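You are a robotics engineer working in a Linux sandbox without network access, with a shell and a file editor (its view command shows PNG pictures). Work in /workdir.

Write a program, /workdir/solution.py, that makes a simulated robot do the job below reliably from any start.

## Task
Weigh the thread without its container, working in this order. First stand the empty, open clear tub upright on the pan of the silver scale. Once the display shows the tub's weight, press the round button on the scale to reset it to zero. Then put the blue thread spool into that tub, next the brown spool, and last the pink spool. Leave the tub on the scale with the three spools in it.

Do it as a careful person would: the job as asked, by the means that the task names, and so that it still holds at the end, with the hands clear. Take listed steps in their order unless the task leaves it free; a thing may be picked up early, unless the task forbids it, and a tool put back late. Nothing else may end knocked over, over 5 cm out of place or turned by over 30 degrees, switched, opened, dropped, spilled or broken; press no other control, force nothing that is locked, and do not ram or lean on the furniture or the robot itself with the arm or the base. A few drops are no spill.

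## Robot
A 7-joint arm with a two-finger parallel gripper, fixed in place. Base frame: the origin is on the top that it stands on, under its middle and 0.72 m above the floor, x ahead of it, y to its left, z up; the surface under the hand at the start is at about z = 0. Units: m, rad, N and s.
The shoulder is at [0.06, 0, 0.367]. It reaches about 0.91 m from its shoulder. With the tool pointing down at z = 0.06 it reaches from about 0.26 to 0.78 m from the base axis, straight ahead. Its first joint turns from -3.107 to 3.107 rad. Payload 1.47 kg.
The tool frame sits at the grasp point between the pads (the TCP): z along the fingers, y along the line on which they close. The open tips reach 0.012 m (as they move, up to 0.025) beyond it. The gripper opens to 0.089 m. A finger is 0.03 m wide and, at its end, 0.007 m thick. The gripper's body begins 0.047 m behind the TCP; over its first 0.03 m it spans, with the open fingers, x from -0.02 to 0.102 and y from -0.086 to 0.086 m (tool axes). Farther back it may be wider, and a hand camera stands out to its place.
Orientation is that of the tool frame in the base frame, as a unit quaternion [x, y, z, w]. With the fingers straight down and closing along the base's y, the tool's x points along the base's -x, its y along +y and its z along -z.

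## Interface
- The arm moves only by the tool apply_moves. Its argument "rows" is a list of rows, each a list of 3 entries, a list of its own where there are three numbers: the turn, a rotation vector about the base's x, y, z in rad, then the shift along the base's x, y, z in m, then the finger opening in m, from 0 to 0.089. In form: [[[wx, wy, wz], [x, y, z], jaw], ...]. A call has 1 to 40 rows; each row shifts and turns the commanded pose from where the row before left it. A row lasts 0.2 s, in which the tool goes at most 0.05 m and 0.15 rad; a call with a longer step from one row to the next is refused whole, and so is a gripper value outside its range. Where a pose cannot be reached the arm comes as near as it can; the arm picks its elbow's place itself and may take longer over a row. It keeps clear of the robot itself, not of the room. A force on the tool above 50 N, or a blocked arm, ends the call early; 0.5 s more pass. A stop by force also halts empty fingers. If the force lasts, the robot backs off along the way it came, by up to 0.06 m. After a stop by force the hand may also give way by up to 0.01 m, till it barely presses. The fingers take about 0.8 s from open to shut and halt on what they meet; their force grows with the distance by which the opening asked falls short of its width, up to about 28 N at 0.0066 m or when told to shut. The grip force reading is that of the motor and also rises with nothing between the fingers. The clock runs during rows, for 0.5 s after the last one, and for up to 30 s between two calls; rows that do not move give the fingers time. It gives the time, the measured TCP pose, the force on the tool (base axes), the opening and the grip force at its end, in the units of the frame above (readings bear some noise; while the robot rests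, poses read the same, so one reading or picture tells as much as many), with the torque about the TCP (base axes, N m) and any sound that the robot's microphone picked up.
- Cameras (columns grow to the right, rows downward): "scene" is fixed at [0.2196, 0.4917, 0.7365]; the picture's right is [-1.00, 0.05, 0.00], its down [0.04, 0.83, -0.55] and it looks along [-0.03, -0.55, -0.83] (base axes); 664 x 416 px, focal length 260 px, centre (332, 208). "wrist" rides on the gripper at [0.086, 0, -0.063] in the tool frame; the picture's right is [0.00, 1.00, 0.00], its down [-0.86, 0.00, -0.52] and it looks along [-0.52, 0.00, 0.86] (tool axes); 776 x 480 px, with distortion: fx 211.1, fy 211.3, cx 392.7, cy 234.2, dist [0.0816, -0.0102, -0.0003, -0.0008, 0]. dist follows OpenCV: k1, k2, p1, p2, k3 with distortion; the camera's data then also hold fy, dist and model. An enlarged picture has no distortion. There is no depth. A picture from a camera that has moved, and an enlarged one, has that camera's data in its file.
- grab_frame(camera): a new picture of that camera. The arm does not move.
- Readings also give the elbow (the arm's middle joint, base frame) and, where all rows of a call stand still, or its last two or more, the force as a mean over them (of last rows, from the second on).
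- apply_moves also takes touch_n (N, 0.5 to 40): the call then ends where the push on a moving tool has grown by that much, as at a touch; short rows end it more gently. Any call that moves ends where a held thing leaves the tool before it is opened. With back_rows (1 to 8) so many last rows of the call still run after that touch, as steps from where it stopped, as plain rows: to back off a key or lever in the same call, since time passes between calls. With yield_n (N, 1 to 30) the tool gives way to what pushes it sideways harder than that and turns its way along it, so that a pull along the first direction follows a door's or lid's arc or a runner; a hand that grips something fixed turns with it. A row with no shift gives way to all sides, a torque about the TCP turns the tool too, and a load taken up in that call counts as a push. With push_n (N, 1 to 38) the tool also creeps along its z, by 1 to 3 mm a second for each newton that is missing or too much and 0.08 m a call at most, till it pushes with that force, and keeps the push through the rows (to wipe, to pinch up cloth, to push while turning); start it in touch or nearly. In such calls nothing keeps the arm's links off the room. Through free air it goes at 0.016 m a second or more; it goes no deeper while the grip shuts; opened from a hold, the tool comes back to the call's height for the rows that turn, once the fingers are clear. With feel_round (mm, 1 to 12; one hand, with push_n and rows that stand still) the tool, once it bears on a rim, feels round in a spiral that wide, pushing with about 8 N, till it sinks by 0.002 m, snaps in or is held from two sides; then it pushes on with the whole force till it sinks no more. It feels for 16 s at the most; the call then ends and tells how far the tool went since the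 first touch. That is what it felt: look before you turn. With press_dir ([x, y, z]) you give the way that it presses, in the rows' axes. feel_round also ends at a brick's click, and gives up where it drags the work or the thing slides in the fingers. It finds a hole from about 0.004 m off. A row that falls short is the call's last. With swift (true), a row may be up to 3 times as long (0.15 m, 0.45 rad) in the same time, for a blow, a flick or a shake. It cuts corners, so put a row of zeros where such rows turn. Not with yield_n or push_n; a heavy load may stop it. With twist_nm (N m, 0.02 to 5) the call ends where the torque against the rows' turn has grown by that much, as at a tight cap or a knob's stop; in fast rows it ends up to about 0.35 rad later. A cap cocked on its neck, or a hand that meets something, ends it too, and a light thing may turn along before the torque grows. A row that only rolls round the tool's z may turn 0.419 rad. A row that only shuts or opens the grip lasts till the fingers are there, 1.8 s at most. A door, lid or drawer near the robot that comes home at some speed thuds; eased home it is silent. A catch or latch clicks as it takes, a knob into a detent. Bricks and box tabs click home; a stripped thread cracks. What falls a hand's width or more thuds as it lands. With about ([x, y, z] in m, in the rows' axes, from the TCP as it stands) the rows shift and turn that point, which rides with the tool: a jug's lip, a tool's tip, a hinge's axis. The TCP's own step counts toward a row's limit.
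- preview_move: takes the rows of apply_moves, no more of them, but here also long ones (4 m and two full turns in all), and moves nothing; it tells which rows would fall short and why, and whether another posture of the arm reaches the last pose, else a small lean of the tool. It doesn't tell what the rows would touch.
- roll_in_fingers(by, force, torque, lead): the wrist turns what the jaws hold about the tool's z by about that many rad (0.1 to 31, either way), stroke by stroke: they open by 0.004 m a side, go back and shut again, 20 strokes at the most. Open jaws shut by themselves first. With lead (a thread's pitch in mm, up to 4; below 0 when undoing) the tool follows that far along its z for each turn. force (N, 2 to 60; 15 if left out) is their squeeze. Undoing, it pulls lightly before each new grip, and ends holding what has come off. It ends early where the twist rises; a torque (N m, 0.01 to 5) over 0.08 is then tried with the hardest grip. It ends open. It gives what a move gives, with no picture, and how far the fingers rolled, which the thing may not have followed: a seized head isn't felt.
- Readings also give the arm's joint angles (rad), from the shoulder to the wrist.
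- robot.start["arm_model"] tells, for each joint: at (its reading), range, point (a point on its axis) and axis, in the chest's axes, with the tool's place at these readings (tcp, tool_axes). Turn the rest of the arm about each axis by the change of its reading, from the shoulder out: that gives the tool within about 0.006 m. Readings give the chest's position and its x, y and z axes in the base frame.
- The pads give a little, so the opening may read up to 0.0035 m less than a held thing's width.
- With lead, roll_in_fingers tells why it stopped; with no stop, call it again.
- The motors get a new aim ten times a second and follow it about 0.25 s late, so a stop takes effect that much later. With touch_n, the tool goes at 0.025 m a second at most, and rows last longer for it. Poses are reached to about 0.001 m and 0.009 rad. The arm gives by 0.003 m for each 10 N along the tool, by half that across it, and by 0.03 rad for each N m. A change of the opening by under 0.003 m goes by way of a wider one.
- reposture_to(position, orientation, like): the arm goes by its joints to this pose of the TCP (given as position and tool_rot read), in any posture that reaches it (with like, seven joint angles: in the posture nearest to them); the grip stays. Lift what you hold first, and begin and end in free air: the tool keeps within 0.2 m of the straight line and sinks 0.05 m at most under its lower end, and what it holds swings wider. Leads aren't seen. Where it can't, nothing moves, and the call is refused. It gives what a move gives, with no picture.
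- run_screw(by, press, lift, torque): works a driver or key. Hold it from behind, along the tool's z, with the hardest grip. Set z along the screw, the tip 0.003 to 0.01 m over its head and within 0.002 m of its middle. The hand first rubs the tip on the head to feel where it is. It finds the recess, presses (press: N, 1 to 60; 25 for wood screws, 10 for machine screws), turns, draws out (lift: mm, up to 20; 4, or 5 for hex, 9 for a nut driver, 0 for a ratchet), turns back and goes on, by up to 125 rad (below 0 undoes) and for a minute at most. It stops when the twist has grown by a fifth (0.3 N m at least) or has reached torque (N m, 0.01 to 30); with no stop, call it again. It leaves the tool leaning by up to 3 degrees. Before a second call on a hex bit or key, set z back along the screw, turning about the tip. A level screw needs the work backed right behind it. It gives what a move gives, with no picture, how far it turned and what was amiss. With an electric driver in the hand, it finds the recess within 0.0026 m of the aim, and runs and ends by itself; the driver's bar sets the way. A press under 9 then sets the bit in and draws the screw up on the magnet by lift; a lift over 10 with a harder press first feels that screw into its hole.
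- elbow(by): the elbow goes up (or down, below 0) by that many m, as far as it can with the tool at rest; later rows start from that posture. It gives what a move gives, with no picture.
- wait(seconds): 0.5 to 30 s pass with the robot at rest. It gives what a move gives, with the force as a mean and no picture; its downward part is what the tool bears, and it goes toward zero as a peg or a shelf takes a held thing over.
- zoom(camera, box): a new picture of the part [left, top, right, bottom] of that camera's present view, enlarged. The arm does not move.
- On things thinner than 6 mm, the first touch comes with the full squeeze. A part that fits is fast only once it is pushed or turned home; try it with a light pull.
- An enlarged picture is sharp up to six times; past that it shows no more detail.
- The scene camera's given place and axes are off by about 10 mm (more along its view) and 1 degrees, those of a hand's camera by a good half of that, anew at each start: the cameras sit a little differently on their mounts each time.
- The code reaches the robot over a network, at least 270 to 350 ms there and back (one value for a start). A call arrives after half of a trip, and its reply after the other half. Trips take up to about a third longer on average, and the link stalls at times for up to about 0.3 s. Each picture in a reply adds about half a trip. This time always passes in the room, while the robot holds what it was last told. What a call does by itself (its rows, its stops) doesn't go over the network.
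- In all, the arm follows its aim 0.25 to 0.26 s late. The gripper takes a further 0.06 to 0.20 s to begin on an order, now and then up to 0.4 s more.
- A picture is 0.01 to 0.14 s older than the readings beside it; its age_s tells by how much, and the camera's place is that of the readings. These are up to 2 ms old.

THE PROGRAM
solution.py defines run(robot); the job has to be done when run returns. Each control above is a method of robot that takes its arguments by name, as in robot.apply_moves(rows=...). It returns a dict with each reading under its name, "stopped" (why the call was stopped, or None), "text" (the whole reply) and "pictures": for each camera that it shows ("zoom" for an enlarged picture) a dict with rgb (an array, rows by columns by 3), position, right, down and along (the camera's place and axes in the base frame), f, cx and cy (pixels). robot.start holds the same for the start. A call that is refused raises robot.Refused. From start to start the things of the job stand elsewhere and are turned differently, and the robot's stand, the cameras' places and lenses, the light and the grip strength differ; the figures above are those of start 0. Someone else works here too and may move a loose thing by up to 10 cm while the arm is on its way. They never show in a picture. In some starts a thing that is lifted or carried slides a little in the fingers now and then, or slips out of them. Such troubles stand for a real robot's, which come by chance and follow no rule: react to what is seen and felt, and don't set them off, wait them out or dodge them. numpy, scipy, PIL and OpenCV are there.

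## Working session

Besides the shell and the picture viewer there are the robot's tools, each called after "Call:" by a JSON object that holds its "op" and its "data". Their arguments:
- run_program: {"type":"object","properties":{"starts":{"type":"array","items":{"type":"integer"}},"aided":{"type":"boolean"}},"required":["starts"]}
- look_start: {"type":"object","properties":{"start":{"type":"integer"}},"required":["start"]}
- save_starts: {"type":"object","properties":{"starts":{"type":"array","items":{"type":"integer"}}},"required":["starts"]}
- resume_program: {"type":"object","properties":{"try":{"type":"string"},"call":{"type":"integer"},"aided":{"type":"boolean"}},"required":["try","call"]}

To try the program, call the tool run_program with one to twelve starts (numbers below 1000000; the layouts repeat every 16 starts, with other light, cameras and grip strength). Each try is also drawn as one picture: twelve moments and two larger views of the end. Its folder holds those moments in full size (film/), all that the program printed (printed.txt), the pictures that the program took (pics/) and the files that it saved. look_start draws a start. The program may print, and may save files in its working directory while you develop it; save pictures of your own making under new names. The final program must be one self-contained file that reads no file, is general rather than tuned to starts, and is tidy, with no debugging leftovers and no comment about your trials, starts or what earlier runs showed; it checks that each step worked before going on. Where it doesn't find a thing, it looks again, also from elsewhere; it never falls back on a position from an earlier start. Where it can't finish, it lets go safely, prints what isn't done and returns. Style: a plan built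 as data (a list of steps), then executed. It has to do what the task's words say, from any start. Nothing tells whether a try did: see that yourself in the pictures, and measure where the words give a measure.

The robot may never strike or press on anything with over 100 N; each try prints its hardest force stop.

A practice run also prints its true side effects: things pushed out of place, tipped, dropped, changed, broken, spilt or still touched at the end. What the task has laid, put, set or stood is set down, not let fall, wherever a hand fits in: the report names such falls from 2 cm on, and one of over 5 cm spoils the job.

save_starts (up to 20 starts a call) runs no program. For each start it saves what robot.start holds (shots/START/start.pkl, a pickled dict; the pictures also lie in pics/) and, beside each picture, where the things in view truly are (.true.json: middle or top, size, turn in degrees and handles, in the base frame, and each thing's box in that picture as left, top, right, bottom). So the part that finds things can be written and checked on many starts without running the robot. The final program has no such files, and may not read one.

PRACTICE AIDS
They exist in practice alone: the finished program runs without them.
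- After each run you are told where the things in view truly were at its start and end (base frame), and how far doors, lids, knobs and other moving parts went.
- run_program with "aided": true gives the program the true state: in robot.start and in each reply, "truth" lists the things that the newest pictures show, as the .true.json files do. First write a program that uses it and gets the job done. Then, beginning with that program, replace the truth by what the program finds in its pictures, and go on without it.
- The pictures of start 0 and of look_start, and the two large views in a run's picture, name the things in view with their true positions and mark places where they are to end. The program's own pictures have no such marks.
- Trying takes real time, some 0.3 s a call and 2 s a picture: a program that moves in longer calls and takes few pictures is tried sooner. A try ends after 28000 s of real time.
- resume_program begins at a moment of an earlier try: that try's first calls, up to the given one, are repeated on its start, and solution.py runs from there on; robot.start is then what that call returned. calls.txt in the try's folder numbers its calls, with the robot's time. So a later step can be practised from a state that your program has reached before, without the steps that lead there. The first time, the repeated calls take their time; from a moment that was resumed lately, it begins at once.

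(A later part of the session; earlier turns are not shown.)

```bash
cd /workdir && ls && ls runs | tail -5 && wc -l dev/p1.py dev/p2.py && cat dev/build.sh && sed -n 1,420p dev/p1.py
```

```text
__pycache__
dev
pics
runs
shots
solution.py
start0
022_start10
022_start11
022_start12
022_start14
022_start15
  541 dev/p1.py
 1012 dev/p2.py
 1553 total
#!/bin/bash
cd /workdir
cat dev/p1.py dev/p2.py > dev/sol.py
if [ "$1" = final ]; then cp dev/sol.py solution.py; else cat dev/sol.py dev/wrap.py $1 > solution.py; fi
python3 -m py_compile solution.py
"""Weigh thread: tub onto the scale, tare, then the blue, brown and pink spool into the tub.

Things are found by fitting their outlines and colours to pictures from the hand camera,
which is first calibrated on the panel of the scale. Units are m, rad and N, in the base
frame; the table top is z = 0.
"""
from itertools import combinations, product
from typing import NamedTuple

import cv2
import numpy as np
from scipy import fft, ndimage
from scipy.optimize import least_squares
from scipy.spatial import ConvexHull
from scipy.spatial.transform import Rotation

# ------------------------------------------------------------------------------ geometry

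UP = np.array([0.0, 0.0, 1.0])


class Pose(NamedTuple):
    """A frame, or a batch of frames: its origin, and its axes as columns."""

    position: np.ndarray
    axes: np.ndarray

    def __matmul__(self, other):
        shift = (self.axes @ other.position[..., None])[..., 0]
        return Pose(self.position + shift, self.axes @ other.axes)

    def inverse(self):
        back = np.swapaxes(self.axes, -1, -2)
        return Pose(-(back @ self.position[..., None])[..., 0], back)

    def place(self, points):
        """Points of this frame, in the base frame."""
        return self.position[..., None, :] + points @ np.swapaxes(self.axes, -1, -2)

    def point(self, local):
        return self.position + self.axes @ local

    def local(self, points):
        return (points - self.position) @ self.axes

    def shifted(self, by):
        return Pose(self.position + by, self.axes)

    def raised_to(self, z):
        return self.shifted(max(0.0, z - self.position[2]) * UP)

    def pick(self, index):
        return Pose(self.position[index], self.axes[index])

    @property
    def yaw(self):
        return np.arctan2(self.axes[1, 0], self.axes[0, 0])

    @property
    def tilt(self):
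        return np.arccos(min(1.0, abs(self.axes[2, 2])))


def batch(poses):
    return Pose(np.array([p.position for p in poses]), np.array([p.axes for p in poses]))


def unit(angle):
    return np.array([np.cos(angle), np.sin(angle), 0.0])


def wrap(angle):
    return (angle + np.pi) % (2 * np.pi) - np.pi


def turn(vector):
    return Rotation.from_rotvec(vector).as_matrix()


def at_height(point, z):
    return np.array([point[0], point[1], z])


def apart(a, b):
    return np.linalg.norm(a[..., :2] - b[..., :2], axis=-1)


def level(position, yaw=0.0):
    return Pose(np.asarray(position, float), turn(yaw * UP))


def grid(centre, yaw, half_x, half_y, step):
    """Points of a level patch, laid out like a picture taken from above."""
    x = np.arange(-half_x, half_x + step / 2, step)[None, :, None]
    y = np.arange(half_y, -half_y - step / 2, -step)[:, None, None]
    return centre + x * unit(yaw) + y * unit(yaw + np.pi / 2)


def loop(half_x, half_y, corner, centre, count):
    """A level rounded rectangle as rows of a point and the tangent there."""
    angles = (np.arange(64) + 0.5) * np.pi / 32
    ring = np.c_[np.cos(angles), np.sin(angles)]
    ring = corner * ring + np.sign(ring) * [half_x - corner, half_y - corner]
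    ring = np.c_[np.vstack([ring, ring[:1]]), np.zeros(65)]
    steps = np.diff(ring, axis=0)
    lengths = np.linalg.norm(steps, axis=1)
    along = np.r_[0, np.cumsum(lengths)]
    marks = (np.arange(count) + 0.5) * along[-1] / count
    i = np.searchsorted(along, marks) - 1
    tangents = steps[i] / lengths[i, None]
    return np.c_[ring[i] + tangents * (marks - along[i])[:, None] + centre, tangents]


def circle(radius, z, count):
    return loop(radius, radius, radius, (0, 0, z), count)


# ---------------------------------------------------------------------------- the things

# Tub frame: middle of its base, x along its length.
TUB_HEIGHT, TUB_FLOOR = 0.040, 0.0025
TUB_ON_SIDE = np.radians(80)
TUB_RIM = loop(0.0550, 0.0400, 0.015, (0, 0, 0.039), 96)
TUB_BODY = np.vstack([loop(0.0525, 0.0375, 0.013, (0, 0, 0.0315), 40),
                      loop(0.0462, 0.0312, 0.010, (0, 0, 0.001), 40),
                      loop(0.0433, 0.0283, 0.008, (0, 0, 0.0005), 16)])
TUB_OUTLINE = np.vstack([TUB_RIM, TUB_BODY])
LID_OUTLINE = loop(0.0575, 0.0425, 0.018, (0, 0, 0.0415), 96)

# Scale frame: middle of its top, x along the writing on its display.
SCALE_HALF, SCALE_HEIGHT = (0.085, 0.110), 0.018
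PAN, PAN_HALF = np.array([0.0, 0.018, 0.0]), (0.073, 0.070)
DISPLAY = np.array([0.0, -0.0855, 0.0])
BUTTON, BUTTON_RADIUS = np.array([0.055, -0.0855, 0.003]), 0.009
PANEL = (DISPLAY + BUTTON) / 2
SCALE_OUTLINE = np.vstack([loop(*SCALE_HALF, 0.018, (0, 0, 0), 160),
                           loop(0.030, 0.012, 0.001, DISPLAY, 32),
                           loop(*[BUTTON_RADIUS] * 3, at_height(BUTTON, 0), 32)])

# Spool frame: its middle, z along its axis.
SPOOL_RADIUS, SPOOL_HALF = 0.0138, 0.0215
THREAD_RADIUS, THREAD_HALF, FLANGE = 0.0122, 0.0165, 0.018
# Its contour for an eye on the side of +x and +z.
SPOOL_OUTLINE = np.vstack([
    circle(SPOOL_RADIUS, SPOOL_HALF - 0.0005, 32), circle(0.0032, SPOOL_HALF, 12),
    *[row for radius, z in ((SPOOL_RADIUS, FLANGE), (THREAD_RADIUS, -THREAD_HALF), (SPOOL_RADIUS, -SPOOL_HALF))
      for row in circle(radius, z, 24) if row[0] > 0],
    *[(0.001, side * THREAD_RADIUS, z, 0, 0, 1) for side in (-1, 1) for z in np.linspace(-0.014, 0.014, 10)]])
# Hue, least saturation and greatest brightness (relative to the surroundings) of thread.
THREADS = {"blue": (np.radians(124), 0.24, 1.6),
           "brown": (np.radians(-35), 0.17, 0.85),
           "pink": (np.radians(18), 0.20, 1.8)}


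def resting_height(spool):
    """Height of a spool's middle over what it rests on."""
    return SPOOL_HALF * np.cos(spool.tilt) + SPOOL_RADIUS * np.sin(spool.tilt)


# ------------------------------------------------------------------------------ the hand

WIDE_OPEN = 0.089
FINGER_HALF_WIDTH = 0.0145


def tip_reach(gap):
    """How far the finger tips, which swing on links, stand beyond the TCP."""
    return np.sqrt(0.055 ** 2 - (gap / 2 - 0.009) ** 2) - 0.030


def hand_parts(gap, divisions=(2, 2, 2)):
    """Point clouds of the finger tips, fingers, links and body in the tool frame."""
    tip, pad = tip_reach(gap), gap / 2
    # Each part runs between two sections: half width in x, inner y, outer y, z.
    sections = [((FINGER_HALF_WIDTH, pad, pad + 0.007, tip),
                 (FINGER_HALF_WIDTH, pad, pad + 0.007, tip - 0.014)),
                ((FINGER_HALF_WIDTH, pad, pad + 0.012, tip - 0.014),
                 (FINGER_HALF_WIDTH, pad, pad + 0.014, tip - 0.038)),
                ((0.019, pad, pad + 0.028, tip - 0.038), (0.020, 0.005, 0.080, -0.050)),
                ((0.036, 0.0, 0.086, -0.047), (0.036, 0.0, 0.086, -0.077))]
    u, v, w = np.array(list(product(*[np.linspace(0, 1, n) for n in divisions]))).T
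    parts = []
    for (front, back), side in product(sections, (-1, 1)):
        half, inner, outer, z = np.outer(front, 1 - w) + np.outer(back, w)
        parts.append(np.c_[half * (2 * u - 1), side * (inner + (outer - inner) * v), z])
    return parts


# -------------------------------------------------------------------------------- seeing

def smooth(image, sigma):
    return cv2.GaussianBlur(image, (0, 0), max(float(sigma), 0.3))


def edge_field(rgb, valid, sigma):
    """Edge directions as doubled-angle vectors; faint edges count nearly as strong ones do."""
    image = smooth(np.sqrt(rgb.astype(np.float32) + 10), sigma)
    gx, gy = cv2.Sobel(image, -1, 1, 0), cv2.Sobel(image, -1, 0, 1)
    xx, yy, xy = (gx * gx).sum(-1), (gy * gy).sum(-1), (gx * gy).sum(-1)
    valid = cv2.erode(valid.astype(np.uint8), np.ones((5, 5))) > 0
    grain = float(np.median((xx + yy)[valid])) if valid.any() else 1.0
    weight = valid / (smooth(xx + yy, 1.5 * sigma) + 4 * grain + 1e-4)
    return np.dstack([(yy - xx) * weight, -2 * xy * weight])


class View:
    """One picture from the hand camera, with the hand masked out."""

    def __init__(self, picture, tool, gap, mount):
        self.rgb, self.tool = picture["rgb"], tool
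        axes = np.array([picture[name] for name in ("right", "down", "along")]).T
        self.nominal = Pose(np.array(picture["position"]), axes)
        self.focal = np.array([picture["f"], picture.get("fy", picture["f"])])
        self.centre = np.array([picture["cx"], picture["cy"]]) - 0.5
        self.distortion = picture.get("dist", (0.0, 0.0))[:2]
        self.cache = {}
        self.remount(mount)
        hand = np.zeros(self.rgb.shape[:2], np.uint8)
        for part in hand_parts(gap):
            corners = self.project(tool.place(part)).astype(np.int32)
            cv2.fillConvexPoly(hand, cv2.convexHull(corners), 1)
        doubt = (0.001 if np.any(mount) else 0.006) / self.pixel_size(tool.position)
        self.valid = (cv2.distanceTransform(1 - hand, cv2.DIST_L2, 3) > doubt).astype(np.uint8)

    def remount(self, mount):
        """Correct the camera's pose by a shift and a turn in its own axes."""
        self.camera = self.nominal @ Pose(mount[:3], turn(mount[3:]))

    def project(self, points):
        local = self.camera.local(points)
        flat = np.clip(local[..., :2] / np.maximum(local[..., 2:], 1e-3), -4, 4)
        if self.distortion[0]:
            r2 = np.minimum((flat ** 2).sum(-1, keepdims=True), 4.0)
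            flat = flat * (1 + self.distortion[0] * r2 + self.distortion[1] * r2 ** 2)
        return self.centre + self.focal * flat

    def pixel_size(self, point):
        return max(self.camera.local(point)[2], 0.03) / self.focal[0]

    def sample(self, image, points):
        return cv2.remap(image, self.project(points).astype(np.float32), None, cv2.INTER_LINEAR)

    def from_above(self, points):
        """The picture as it would look on a level grid of points, and where it is seen."""
        step = np.linalg.norm(points[0, 1] - points[0, 0])
        blur = 0.4 * step / self.pixel_size(points.mean((0, 1)))
        rgb = smooth(self.rgb.astype(np.float32), min(blur, 3.0))
        return self.sample(rgb, points), self.sample(self.valid, points) > 0

    def edges(self, blur):
        if "edges" not in self.cache:
            self.cache["edges"] = edge_field(self.rgb, self.valid, 1.2)
        if blur not in self.cache:
            self.cache[blur] = smooth(self.cache["edges"], blur) * float(np.hypot(1, blur / 2))
        return self.cache[blur]

    def thread(self, colour):
        """How much each pixel looks like thread of this colour, from 0 to 1."""
        if colour not in self.cache:
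            hue, least, brightest = THREADS[colour]
            rgb = smooth(self.rgb.astype(np.float32), 0.7) + 8
            rgb /= np.median(rgb[self.valid > 0][::7], axis=0)
            chroma = np.log(rgb[..., 0] / rgb[..., 1]) + 1j * np.log(rgb[..., 2] / rgb[..., 1])
            in_hue = np.clip((0.46 - abs(wrap(np.angle(chroma) - hue))) / 0.16, 0, 1)
            vivid = np.clip((abs(chroma) / least - 0.75) * 2, 0, 1)
            mask = in_hue * vivid * (rgb.max(-1) < brightest) * self.valid
            self.cache[colour] = mask.astype(np.float32)
        return self.cache[colour]


def edge_support(view, outline, poses, blur, visible=1.0):
    """For each pose, the mean agreement of the outline with edges, and the share in sight."""
    points = poses.place(outline[:, :3])
    pixels = view.project(points)
    dx, dy = np.moveaxis(view.project(poses.place(outline[:, :3] + 1e-3 * outline[:, 3:])) - pixels, -1, 0)
    pixels = pixels.astype(np.float32)
    blur = min(12, round(blur / view.pixel_size(poses.position[0])))
    field = cv2.remap(view.edges(blur), pixels, None, cv2.INTER_LINEAR)
    agreement = field[..., 0] * (dx * dx - dy * dy) + field[..., 1] * 2 * dx * dy
    seen = cv2.remap(view.valid, pixels, None, cv2.INTER_NEAREST)
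    return (visible * agreement / (dx * dx + dy * dy + 1e-9)).mean(-1), (visible * seen).mean(-1)


def outline_score(views, outline, poses, blur):
    support, seen = np.mean([edge_support(v, outline, poses, blur) for v in views], axis=0)
    return support / np.maximum(seen, 0.6)


def refine(score, pose, shift, rotation, frame=np.eye(3), rounds=9):
    """Climb to the best pose nearby; shift and rotation give the spread along frame's axes."""
    random = np.random.default_rng(0)
    spread = np.r_[shift, rotation]
    count = 32 * np.count_nonzero(spread)
    mean, best, shape = np.zeros(6), np.zeros(6), np.diag(spread)
    for _ in range(rounds):
        steps = np.vstack([best, mean + random.standard_normal((count, len(shape))) @ shape])
        poses = Pose(pose.position + steps[:, :3] @ frame.T, turn(steps[:, 3:] @ frame.T) @ pose.axes)
        scores = score(poses)
        order = np.argsort(-scores)[:count // 7]
        shape = (steps[order] - mean) / np.sqrt(len(order))
        mean, best = steps[order].mean(0), steps[order[0]]
    return poses.pick(order[0]), scores[order[0]]


def peaks(scores, radius, count):
    """Indices of the highest local maxima of a map."""
    found = np.argwhere((scores == ndimage.maximum_filter(scores, 2 * radius + 1)) & (scores > 0))
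    return sorted(map(tuple, found), key=lambda index: -scores[index])[:count]


def search_outline(views, outline, centre, half, step, yaws, count):
    """The level poses in a square round centre at which the outline matches best."""
    points = grid(centre, 0.0, half, half, step)
    size = len(points)
    padded = (fft.next_fast_len(size + int(0.14 / step)),) * 2
    layers, seen = [], 0.0
    for z in np.unique(outline[:, 2]):
        ring, field = outline[outline[:, 2] == z], 0.0
        for view in views:
            rgb, valid = view.from_above(points + z * UP)
            field = field + smooth(edge_field(rgb, valid, 0.7), 0.7)
            seen = seen + valid * len(ring) / len(outline)
        layers.append((ring, fft.fft2(field[..., 0] + 1j * field[..., 1], padded)))
    scores = []
    for yaw in yaws:
        spectrum = 0.0
        for ring, field in layers:
            spots = (ring[:, 0] - 1j * ring[:, 1]) * np.exp(-1j * yaw) / step
            tangents = (ring[:, 3] - 1j * ring[:, 4]) * np.exp(-1j * yaw)
            template = np.zeros(padded, np.complex64)
            np.add.at(template, tuple(np.rint([spots.imag, spots.real]).astype(int)), tangents ** 2)
            spectrum = spectrum + field * np.conj(fft.fft2(template))
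        scores.append(fft.ifft2(spectrum).real[:size, :size])
    seen = ndimage.uniform_filter(seen, int(0.1 / step))
    best, which = np.max(scores, 0) / (seen + 0.5), np.argmax(scores, 0)
    return [level(points[i], yaws[which[i]]) for i in peaks(best, int(0.03 / step), count)]


def fit_level(views, outline, pose):
    """Settle a level pose onto the edges in the views."""
    for blur, spread in ((0.0015, 0.003), (0.0004, 0.001)):
        pose, score = refine(lambda poses: outline_score(views, outline, poses, blur),
                             pose, (spread, spread, 0), (0, 0, 15 * spread), rounds=6)
    return pose, score


def settle_tub(views, seeds):
    """The best of these poses of the tub, each settled onto the edges with its tilt left free."""
    outline = TUB_OUTLINE - np.r_[TUB_HEIGHT * UP, 0, 0, 0]

    def rate(rims):
        sunk = np.maximum(-0.002 - rims.place(outline[:, :3])[..., 2].min(-1), 0)
        return outline_score(views, outline, rims, blur) - 40 * sunk

    fits = []
    for seed in seeds:
        rim = Pose(seed.point(TUB_HEIGHT * UP), seed.axes)
        for blur, spread in ((0.003, 0.006), (0.0012, 0.002), (0.0004, 0.0008)):
            rim, score = refine(rate, rim, [spread] * 3, [20 * spread] * 3, rounds=7)
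        fits.append((Pose(rim.point(-TUB_HEIGHT * UP), rim.axes), score))
    return max(fits, key=lambda fit: fit[1])


def fit_leaning_tub(views, pose):
    """The tub near a level pose, when it may rest askew on something."""
    rim = pose.position + (TUB_HEIGHT + 0.005) * UP
    leans = [np.zeros(3)] + [0.25 * unit(pose.yaw + k * np.pi / 2) for k in range(4)]
    return settle_tub(views, [Pose(rim, turn(lean) @ pose.axes) @ level(-TUB_HEIGHT * UP) for lean in leans])


def fit_fallen_tub(views, centre, half):
    """The tub in a square round centre, when it may have fallen onto a long side."""
    spots = grid(at_height(centre, 0.030), 0.0, half, half, 0.008).reshape(-1, 3)
    seeds = []
    for yaw, tilt in product(np.radians(np.arange(0, 360, 10)), (TUB_ON_SIDE, 0.8)):
        poses = Pose(spots, np.tile(turn(yaw * UP) @ turn([tilt, 0, 0]), (len(spots), 1, 1)))
        scores = outline_score(views, TUB_OUTLINE[::3], poses, 0.003)
        seeds.append((poses.pick(np.argmax(scores)), scores.max()))
    return settle_tub(views, [pose for pose, _ in sorted(seeds, key=lambda seed: -seed[1])[:8]])


def search_thread(views, colour, centre, half, count):
    """Places in a square round centre with a spool-sized patch of this thread's colour."""
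    step = 0.002
    points = grid(centre, 0.0, half, half, step)
    votes = 0.0
    for view in views:
        mask = view.sample(view.thread(colour), points)
        patch = smooth(mask, 0.008 / step) - 2 * smooth(mask, 0.03 / step)
        votes = votes + np.sqrt(np.maximum(patch - 0.03, 0))
    return [points[i] for i in peaks(smooth(votes, 2), int(0.025 / step), count)]


def spool_scorer(views, colour, centre):
    """A function that rates spool poses near centre by thread colour and by contour."""
    patches = []
    for view in views:
        sight = centre - view.camera.position
        across = np.linalg.svd(sight[None])[2][1:]
        marks = np.linspace(-0.036, 0.036, 37)
        points = centre + marks[:, None, None] * across[0] + marks[None, :, None] * across[1]
        seen = view.sample(view.valid, points) > 0
        rays = points[seen] - view.camera.position
        rays /= np.linalg.norm(rays, axis=1, keepdims=True)
        patches.append((view, rays.T, view.sample(view.thread(colour), points)[seen]))

    def rate(poses, blur):
        shared, either, edges = 0.0, 20.0, []
        for view, rays, mask in patches:
            eye = view.camera.position - poses.position
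            axis = poses.axes[..., 2] * np.sign((eye * poses.axes[..., 2]).sum(-1, keepdims=True))
            cover = thread_cover(eye, axis, rays)
            shared = shared + cover @ mask
            either = either + cover @ (1 - mask) + mask.sum()
            edges.append(spool_edges(view, poses.position, axis, blur))
        return (shared / either, *np.mean(edges, axis=0))

    return rate
```

```bash
cd /workdir && sed -n 420,541p dev/p1.py && sed -n 1,380p dev/p2.py
```

```text
def spool_edges(view, positions, axis, blur):
    """Edge support of those parts of the spools' contours that the near flange leaves free."""
    eye = view.camera.position - positions
    side = np.cross(axis, eye)
    side /= np.linalg.norm(side, axis=1, keepdims=True)
    axes = np.stack([np.cross(side, axis), side, axis], axis=-1)
    eye = eye[:, None] @ axes
    points = SPOOL_OUTLINE[:, :3]
    share = np.maximum(FLANGE - points[:, 2:], 0) / np.maximum(eye[..., 2:] - points[:, 2:], 1e-3)
    crossing = np.linalg.norm((points + share * (eye - points))[..., :2], axis=-1)
    visible = np.where(points[:, 2] < FLANGE, np.clip((crossing - SPOOL_RADIUS) / 0.002, 0, 1), 1.0)
    return edge_support(view, SPOOL_OUTLINE, Pose(positions, axes), blur, visible)


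def thread_cover(eye, axis, rays):
    """For each spool and ray, how fully the ray meets thread that the near flange leaves free."""
    eye, axis, rays = (a.astype(np.float32) for a in (eye, axis, rays))
    height = (eye * axis).sum(-1, keepdims=True)
    eye = eye - height * axis
    climb = axis @ rays
    slope = np.sqrt(np.maximum(1 - climb ** 2, 1e-6))
    nearest = -(eye @ rays) / slope ** 2
    miss2 = np.maximum((eye ** 2).sum(-1, keepdims=True) - (nearest * slope) ** 2, 0)
    entry = nearest - np.sqrt(np.maximum(THREAD_RADIUS ** 2 - miss2, 0)) / slope
    flange = nearest - np.sqrt(np.maximum(SPOOL_RADIUS ** 2 - miss2, 0)) / slope
    margin = np.minimum(height + entry * climb + THREAD_HALF, FLANGE - height - flange * climb)
    margin = np.minimum(margin * slope, THREAD_RADIUS - np.sqrt(miss2))
    return np.clip(0.5 + margin / 0.002, 0, 1)


class SpoolFit(NamedTuple):
    """A spool's pose, and how well its thread and its contour match the pictures there."""

    pose: Pose
    thread: float
    contour: float

    @property
    def score(self):
        sunk = self.pose.position[2] < resting_height(self.pose) - 0.007
        return self.thread + self.contour / 2 - 0.4 * sunk

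    @property
    def sure(self):
        return self.contour > 0.72 and self.thread > 0.06 and self.score > 0.6

    @property
    def likely(self):
        return self.contour > 0.45 and self.thread > 0.25 and self.score > 0.75


def best_of(fits):
    return max(fits, key=lambda fit: fit.score)


def fit_spool(views, colour, pose, shift, rotation, frame=np.eye(3)):
    """Settle a spool's pose onto the pictures."""
    rate = spool_scorer(views, colour, pose.position)
    for blur, weight, share in ((0.0015, 0.5, 1.0), (0.0005, 1.0, 0.25)):
        pose, _ = refine(lambda poses: np.dot((1, weight, 0), rate(poses, blur)), pose,
                         np.multiply(shift, share), np.multiply(rotation, share), frame, rounds=7)
    thread, support, seen = np.ravel(rate(batch([pose]), 0.0005))
    rival = max(spool_scorer(views, other, pose.position)(batch([pose]), 0.0005)[0][0]
                for other in THREADS if other != colour)
    return SpoolFit(pose, thread - rival, support / max(seen, 0.5))


def find_button(view, scale):
    """The middle of the letter on the round button near its expected place, and the match."""
    step = 0.0003
    x, y, _ = np.moveaxis(grid(np.zeros(3), 0.0, 0.0105, 0.0105, step), -1, 0)
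    letter = (abs(x) < 0.001) & (abs(y) < 0.0047) | (abs(x) < 0.004) & (abs(y - 0.0038) < 0.0009)
    pattern = smooth((letter + 0.5 * (np.hypot(x, y) > BUTTON_RADIUS)).astype(np.float32), 1.2)
    points = grid(scale.point(BUTTON), scale.yaw, 0.04, 0.04, step)
    grey = view.from_above(points)[0].mean(-1)
    matches = cv2.matchTemplate(np.log(grey + 10), pattern, cv2.TM_CCOEFF_NORMED)
    seen = cv2.matchTemplate(view.sample(view.valid, points), np.ones(x.shape, np.uint8), cv2.TM_CCORR)
    _, match, _, (column, row) = cv2.minMaxLoc(matches * (seen > 0.9 * x.size))
    window = np.s_[row:row + len(x), column:column + len(x)]
    face = np.hypot(x, y) < 0.8 * BUTTON_RADIUS
    bright = cv2.morphologyEx(grey, cv2.MORPH_TOPHAT, np.ones((13, 13)))[window] + 1e-3
    weights = face * np.clip(bright / np.percentile(bright[face], 92) - 0.3, 0, 0.4)
    return np.average(points[window].reshape(-1, 3), 0, weights.ravel()), match


def find_characters(view, button, yaw):
    """Masks of the characters on the display from left to right (none in glare), and their grid."""
    points = grid(button + turn(yaw * UP) @ (DISPLAY - BUTTON), yaw, 0.027, 0.0102, 0.0003)
    grey = smooth(view.from_above(points)[0][..., 1], 0.8)
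    shade = grey / cv2.morphologyEx(grey + 1, cv2.MORPH_CLOSE, np.ones((17, 17)))
    ink = np.percentile(shade, 3)
    labels, count = ndimage.label((shade < (1 + ink) / 2) & (ink < 0.55))
    masks = [labels == i for i in range(1, count + 1) if 200 < np.sum(labels == i) < 4000]
    return sorted(masks, key=lambda mask: np.nonzero(mask)[1].mean()), points


def shows_zero(characters):
    """True for one narrow digit with a tall hole, followed by the unit."""
    if len(characters) != 2:
        return False
    digit = characters[0]
    hole = ndimage.binary_fill_holes(digit) & ~digit
    height, width = digit.any(1).sum(), digit.any(0).sum()
    return width < height and ndimage.label(hole.any(1))[1] == 1 and hole.any(1).sum() > 0.5 * height


def solve_mount(sightings):
    """The camera correction under which all views agree on the landmarks, and the misfit."""
    views, landmarks, pixels = zip(*sightings)
    first = np.mean(landmarks, axis=0)

    def misses(values):
        points = first + np.c_[values[6:].reshape(-1, 2), np.zeros(len(first))]
        rows = [values[:3] / 0.005, values[3:6] / 0.01]
        for view, seen in zip(views, pixels):
            view.remount(values[:6])
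            rows.append(((view.project(points) - seen) / view.focal / 0.001).ravel())
        return np.concatenate(rows)

    result = least_squares(misses, np.zeros(6 + 2 * len(first)), x_scale=0.01)
    return result.x[:6], np.sqrt(np.mean(misses(result.x)[6:] ** 2))


# -------------------------------------------------------------------------------- moving

TRAVEL_HEIGHT = 0.125
FAST, CARRY, GENTLE, SLOW, CREEP = 0.20, 0.12, 0.06, 0.015, 0.007
POINTING_DOWN = np.diag([1.0, -1.0, -1.0])


class Setback(Exception):
    """A step went wrong in a way that a fresh attempt may mend."""


def tool_axes(heading, pitch, roll=0.0):
    """The camera side of the hand faces heading; pitch swings the fingers out that way."""
    return Rotation.from_euler("ZYX", [heading, -pitch, roll]).as_matrix() @ POINTING_DOWN


def tool_angles(axes):
    heading, pitch, roll = Rotation.from_matrix(axes @ POINTING_DOWN).as_euler("ZYX")
    return heading, -pitch, roll


class Arm:
    """Moves to poses, grips, and takes pictures with the hand camera."""

    def __init__(self, robot):
        self.robot = robot
        self.reading = robot.start
        self.jaw = WIDE_OPEN
        self.loaded = False
        self.mount = np.zeros(6)
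        model = robot.start["arm_model"]
        shoulder, elbow, wrist = np.array(model["point"])[[1, 3, 5]]
        hand = model["tcp"] - wrist
        self.shoulder = shoulder + robot.start["chest position"]
        self.span = np.linalg.norm(elbow - shoulder) + np.linalg.norm(wrist - elbow)
        self.hand_length = abs(hand @ model["axis"][6])
        self.hand_offset = np.sqrt(hand @ hand - self.hand_length ** 2)
        self.lens = self.look_wide()

    @property
    def tool(self):
        axes = Rotation.from_quat(self.reading["tool_rot"]).as_matrix()
        return Pose(np.array(self.reading["position"]), axes)

    @property
    def gap(self):
        return float(np.clip(self.reading["finger_gap"], 0, WIDE_OPEN))

    def bearing(self, point):
        return np.arctan2(point[1] - self.shoulder[1], point[0] - self.shoulder[0])

    def radius(self, point):
        return apart(point, self.shoulder)

    def polar(self, bearing, radius, z):
        return at_height(self.shoulder + radius * unit(bearing), z)

    def slack(self, tool):
        """How far from fully stretched the arm is at this pose."""
        finger = tool.axes[..., 2]
        wrist = tool.position - self.hand_length * finger - self.shoulder
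        across = np.linalg.norm(np.cross(wrist, finger), axis=-1) - self.hand_offset
        return self.span - np.hypot((wrist * finger).sum(-1), across)

    def least_pitch(self, position):
        pitches = np.radians(np.arange(0, 43))
        reached = (p for p in pitches if self.slack(self.outward(position, p)) > 0.007)
        return next(reached, pitches[-1])

    def outward(self, position, pitch=0.0, twist=0.0):
        return Pose(position, tool_axes(self.bearing(position) + twist, pitch))

    def rows(self, goals, speed):
        """Rows that swing round the shoulder through the goals, easing in and out."""
        def coordinates(pose):
            heading, pitch, roll = tool_angles(pose.axes)
            bearing = self.bearing(pose.position)
            return np.array([bearing, self.radius(pose.position), pose.position[2],
                             wrap(heading - bearing), pitch, roll])

        rows, last = [], self.tool
        for goal in goals:
            start = coordinates(last)
            change = coordinates(goal) - start
            length = np.linalg.norm(change[:3] * [start[1] + max(change[1], 0), 1, 1])
            angle = np.linalg.norm(change[3:] + [change[0], 0, 0])
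            if length < 0.0003 and angle < 0.003:
                continue
            pace = np.r_[0.5, np.ones(int(max(length / (0.2 * speed), angle / 0.12))), 0.5]
            for share in np.cumsum(pace) / pace.sum():
                bearing, radius, z, twist, pitch, roll = start + share * change
                pose = Pose(self.polar(bearing, radius, z), tool_axes(bearing + twist, pitch, roll))
                rotation = Rotation.from_matrix(pose.axes @ last.axes.T).as_rotvec()
                rows.append([rotation.tolist(), (pose.position - last.position).tolist(), self.jaw])
                last = pose
        return rows + [self.still_row()]

    def still_row(self):
        return [[0.0, 0.0, 0.0], [0.0, 0.0, 0.0], self.jaw]

    def reaches(self, *goals):
        """Whether the arm can pass through these poses from its present posture."""
        rows = self.rows(goals, FAST)
        merged = []
        for part in np.array_split(np.arange(len(rows)), min(len(rows), 40)):
            rotation = Rotation.identity()
            for i in part:
                rotation = Rotation.from_rotvec(rows[i][0]) * rotation
            shift = np.sum([rows[i][1] for i in part], axis=0)
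            merged.append([rotation.as_rotvec().tolist(), shift.tolist(), self.jaw])
        return "fall short" not in self.robot.preview_move(rows=merged)["text"]

    def move(self, *goals, speed=FAST, touch=None):
        """Go through the goals. With touch (N), stop at a contact and tell whether there was one."""
        rows = self.rows(goals, speed)
        options = {"touch_n": touch} if touch else {}
        tolerance = 0.015
        for first in range(0, len(rows), 40):
            self.reading = self.robot.apply_moves(rows=rows[first:first + 40], **options)
            stopped = self.reading["stopped"]
            if self.loaded and not self.holds():
                raise Setback("it slipped out of the fingers")
            if stopped and touch:
                return True
            if stopped:
                raise Setback(stopped)
            if "out of reach" in self.reading["text"]:
                tolerance = 0.006
                break
        if np.linalg.norm(self.tool.position - goals[-1].position) > tolerance:
            raise Setback("the arm fell short of its aim")
        return False

    def travel(self, goal, speed=FAST, height=TRAVEL_HEIGHT):
        """Go up, across and down."""
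        self.move(self.tool.raised_to(height), goal.raised_to(height), goal, speed=speed)

    def grip(self, jaw):
        self.jaw = float(min(jaw, WIDE_OPEN))
        self.reading = self.robot.apply_moves(rows=[self.still_row()] * 2)

    def grip_lightly(self, jaw):
        """Shut from close by, rising a little so that the swinging fingers press nothing down."""
        if self.jaw > jaw + 0.018:
            self.grip(jaw + 0.011)
        self.jaw = float(jaw)
        rising = [[0.0, 0.0, 0.0], [0.0, 0.0, 0.002], self.jaw]
        self.reading = self.robot.apply_moves(rows=[rising] + [self.still_row()] * 5)

    def release(self, jaw):
        self.loaded = False
        if jaw != self.jaw:
            self.grip(jaw)

    def holds(self):
        return self.gap > 0.01 and self.reading["grasp_force"] > 0.8

    def wait(self, seconds):
        self.reading = self.robot.wait(seconds=seconds)

    def twisted(self):
        """Whether the joints have wound into a posture that costs reach."""
        base, _, upper, _, fore, wrist, roll = self.reading["joint angles"]
        return max(abs(base), abs(upper)) > 2.75 or abs(fore) > 1.5 or wrist < -0.1 or abs(roll) > 2

    def untwist(self):
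        """Take up the plain posture, elbow up, high over the table in front of the robot."""
        self.move(self.tool.raised_to(0.25))
        home = self.polar(np.clip(self.bearing(self.tool.position), -0.3, 0.3), 0.48, 0.34)
        nearer = Pose(home, self.tool.axes)
        if self.reaches(nearer):
            self.move(nearer)
        orientation = Rotation.from_matrix(self.outward(home).axes).as_quat()
        self.reading = self.robot.reposture_to(
            position=home.tolist(), orientation=orientation.tolist(),
            like=[float(self.bearing(home)), 0.0, 0.0, 2.0, 0.0, 1.1, 0.0])

    def view(self, picture):
        return View(picture, self.tool, self.gap, self.mount)

    def look_wide(self):
        return self.view(self.robot.grab_frame(camera="wrist")["pictures"]["wrist"])

    def look_at(self, point, half):
        """An enlarged picture of what lies within half of the point."""
        lens = self.lens
        same_in_hand = lens.tool.point(self.tool.local(point))
        size = np.array(lens.rgb.shape[1::-1])
        reach = np.minimum(max(half / lens.pixel_size(same_in_hand), 40), size / 2)
        middle = np.clip(lens.project(same_in_hand), reach, size - reach)
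        box = [int(edge) for edge in (*(middle - reach), *(middle + reach))]
        return self.view(self.robot.zoom(camera="wrist", box=box)["pictures"]["zoom"])


# ------------------------------------------------------------------------ keeping clear

def box_distance(points, half_x, half_y, corner):
    """Signed level distance from a rounded rectangle."""
    x, y = abs(points[..., 0]) - half_x + corner, abs(points[..., 1]) - half_y + corner
    return np.hypot(np.maximum(x, 0), np.maximum(y, 0)) + np.minimum(np.maximum(x, y), 0) - corner


def scale_distance(points):
    return np.maximum(box_distance(points, *SCALE_HALF, 0.018), points[..., 2])


def button_distance(points):
    return np.maximum(apart(points, BUTTON) - BUTTON_RADIUS, points[..., 2] - BUTTON[2]) - 0.003


def closed_tub_distance(points):
    return np.maximum(box_distance(points, 0.060, 0.045, 0.018), points[..., 2] - 0.044)


def open_tub_distance(points):
    flare = np.interp(points[..., 2], (0.0, 0.032, TUB_HEIGHT), (0.0, 0.0055, 0.008))
    wall = abs(box_distance(points, 0.046 + flare, 0.031 + flare, 0.012)) - 0.001
    return np.maximum(wall, points[..., 2] - TUB_HEIGHT)


def spool_distance(points):
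    return np.maximum(np.hypot(points[..., 0], points[..., 1]) - SPOOL_RADIUS,
                      abs(points[..., 2]) - SPOOL_HALF)


def hand_spheres(tools, gaps, divisions=(7, 2, 4)):
    """Centres and radii of spheres that cover the hand at these openings, and the wrist."""
    groups = []
    for gap in gaps:
        groups += [(part, 0.0) for part in hand_parts(gap, divisions)[:4]]
    groups += [(part, 0.004) for part in hand_parts(max(gaps), (3, 5, 2))[4:]]
    groups.append((np.array(list(product((0.06, 0.08, 0.1), (-0.025, 0, 0.025), [-0.055]))), 0.014))
    groups.append((np.array(list(product([-0.03], (-0.02, 0.02), (-0.11, -0.15, -0.19)))), 0.04))
    centres = tools.place(np.vstack([points for points, _ in groups]))
    finger = tools.axes[..., 2]
    below = finger * finger[:, 2:] - UP
    below /= np.maximum(np.linalg.norm(below, axis=1, keepdims=True), 1e-6)
    wrist = tools.position - 0.247 * finger + 0.076 * below
    radii = np.concatenate([np.full(len(points), radius) for points, radius in groups])
    return np.concatenate([centres, wrist[:, None]], axis=1), np.r_[radii, 0.07]


def room(centres, radii, obstacles):
    """For each set of spheres, the least distance to the table or to an obstacle."""
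    distances = [distance(pose.local(centres)) for distance, pose in obstacles]
    return (np.min([centres[..., 2]] + distances, axis=0) - radii).min(-1)


# ------------------------------------------------------------------------------- the job

# Places to look over the table from: bearing, radius, height and pitch of the tool.
SURVEYS = (
    ((0.6, 0.50, 0.32, 0.45), (0.1, 0.58, 0.32, 0.55), (-0.45, 0.48, 0.32, 0.35),
     (-0.8, 0.36, 0.32, 0.15), (-0.05, 0.37, 0.32, 0.15)),
    ((-1.2, 0.40, 0.28, 0.15), (-0.7, 0.58, 0.28, 0.40), (-0.15, 0.68, 0.28, 0.55),
     (0.35, 0.70, 0.28, 0.55), (0.7, 0.60, 0.32, 0.30), (0.25, 0.42, 0.28, 0.15)),
)
# Views of the button for calibration: twist of the hand, the tool's offset along and
# across its heading, and its height.
CALIBRATION_VIEWS = ((-1.2, -0.01, 0.07, 0.12), (0.0, -0.03, 0.0, 0.30),
                     (0.0, 0.0, -0.09, 0.12), (1.2, -0.05, -0.06, 0.12))
TUB_SQUEEZE, SPOOL_SQUEEZE = 0.073, 0.019  # the tub's thin walls bear only a light grip
SPOOL_GAP, SPOOL_RELEASE = 2 * SPOOL_RADIUS, 0.036
PITCH_LIMITS = np.radians([-30, 52])
PITCH_IN_TUB = np.radians(21)
TUB_CARRY, SPOOL_CARRY = 0.064, 0.080  # height of the underside of what is carried
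TUB_RIGHTS_ITSELF = np.radians(42)      # let go at this tilt, the tub settles on its base
CONVINCING = 0.7                        # score of a match that needs no confirmation
TUB_YAWS = np.radians(np.arange(0, 180, 6))
TABLE_MIDDLE, TABLE_HALF, MAP_STEP = np.array([0.45, 0.0, 0.0]), 0.62, 0.003
TABLE_MAP = grid(TABLE_MIDDLE, 0.0, TABLE_HALF, TABLE_HALF, MAP_STEP)


class Job:
    """What is known about the things on the table, and the steps that act on them."""

    def __init__(self, robot):
        self.arm = Arm(robot)
        self.scale = None
        self.things = {}      # "tub" or a colour -> the pose in which it was last seen
        self.closed_tubs = []
        self.on_table = []    # places where something was seen standing on the table
        self.overview = []    # pictures of the whole table, as long as they are up to date
        self.clearing = None  # map of the distance to the nearest thing on the table
        self.blocked_grasps = []
        self.surveys = 0
        self.presses = 0
        self.held = None      # name of the thing in the hand
        self.in_hand = None   # its pose in the tool frame
        self.taken_at = None  # the tool's pose when it was picked up

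    # Finding things.

    def survey(self, stations=None):
        """Look over the whole table, by default from other places than the time before."""
        stations = stations or SURVEYS[self.surveys % len(SURVEYS)]
        self.surveys += 1
        views = []
        for bearing, radius, z, pitch in stations:
            self.arm.travel(self.arm.outward(self.arm.polar(bearing, radius, z), pitch))
            views.append(self.arm.look_wide())
        self.overview = views

    def map_table(self):
        """Work out from the overview where the table is bare."""
        busy, seen = 0.0, 0.0
        for view in self.overview:
            rgb, valid = view.from_above(TABLE_MAP)
            valid = ndimage.binary_erosion(valid, iterations=3)
            slope = ndimage.gaussian_gradient_magnitude(np.log(rgb.mean(-1) + 10), 0.7)
            busy, seen = busy + valid * (slope > 0.012), seen + valid
        self.clearing = ndimage.distance_transform_edt(busy < 0.5 * seen) * MAP_STEP

    def bare_around(self, points):
        """How far the table is bare round each of these points."""
        cells = np.rint((points - TABLE_MAP[0, 0]) * [1, -1, 0] / MAP_STEP).astype(int)
        cells = np.clip(cells, 0, len(TABLE_MAP) - 1)
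        return self.clearing[cells[..., 1], cells[..., 0]]

    def look_from_above(self, point, half, height=0.135, sides=(-0.08, 0.08)):
        """Close pictures of a place, one from each sideways offset."""
        arm = self.arm
        pitch = np.clip(1.6 * (arm.radius(point) - 0.5), 0, 0.44)
        radius = np.clip(arm.radius(point) - 0.02, 0.28, 0.70)
        views = []
        for side in sides:
            arm.travel(arm.outward(arm.polar(arm.bearing(point) + side / min(radius, 0.42), radius, height), pitch))
            views.append(arm.look_at(point, half))
        return views

    def note(self, name, pose):
        self.things[name] = pose
        if pose.position[2] < (0.005 if name == "tub" else 0.027):
            self.on_table.append(pose.position[:2])

    def suspects(self, name):
        """Where the overview seems to show this thing, the likeliest first, with scores."""
        if name == "tub":
            seeds = search_outline(self.overview, TUB_OUTLINE, TABLE_MIDDLE, TABLE_HALF, 0.002, TUB_YAWS, 6)
            seeds += search_outline(self.overview, TUB_OUTLINE, self.scale.position, 0.2, 0.002, TUB_YAWS, 1)
            fits = [fit_level(self.overview, TUB_OUTLINE, seed) for seed in seeds]
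        else:
            fits = []
            for seed in search_thread(self.overview, name, TABLE_MIDDLE + SPOOL_HALF * UP, TABLE_HALF, 5):
                fit = fit_spool(self.overview, name, level(seed), [0.005] * 3, [0] * 3)
                fits.append((fit.pose, fit.score))
        fits = [fit for fit in fits if fit[1] > 0.25 and 0.14 < self.arm.radius(fit[0].position) < 1.0
                and abs(self.arm.bearing(fit[0].position)) < 1.5]
        return sorted(fits, key=lambda fit: -fit[1])[:4]

    def recognise_tub(self, views, centre, half):
        """The pose of the open tub near centre; tubs with a lid are noted and passed over."""
        fits = [fit_level(views, TUB_OUTLINE, seed) for z in (0.0, SCALE_HEIGHT)
                for seed in search_outline(views, TUB_OUTLINE, at_height(centre, z), half + 0.05, 0.0015, TUB_YAWS, 3)]
        passed = []
        for pose, score in sorted(fits, key=lambda fit: -fit[1]):
            if score < 0.25 or any(apart(pose.position, place) < 0.04 for place in passed):
                continue
            if score < 0.85:
                leaning, better = fit_leaning_tub(views, pose)
                if better > score + 0.12:
                    pose, score = leaning, better
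            if score < 0.7:
                continue
            lid = fit_level(views, np.vstack([LID_OUTLINE, TUB_BODY]), pose)[1] - score
            self.closed_tubs = [tub for tub in self.closed_tubs if apart(tub.position, pose.position) > 0.04]
            if lid < -0.12:
                return pose
            self.closed_tubs.append(pose)
            passed.append(pose.position)
        pose, score = fit_fallen_tub(views, centre, half)
        return pose if score > 0.76 and pose.tilt > 0.4 else None

    def recognise_spool(self, colour, views, centre, half):
        """The pose of this spool near centre, whether it stands, lies or leans."""
        seeds = search_thread(views, colour, at_height(centre, 0.028), half, 2)
        if colour in self.things and apart(self.things[colour].position, centre) < half:
            seeds.insert(0, self.things[colour].position)
```

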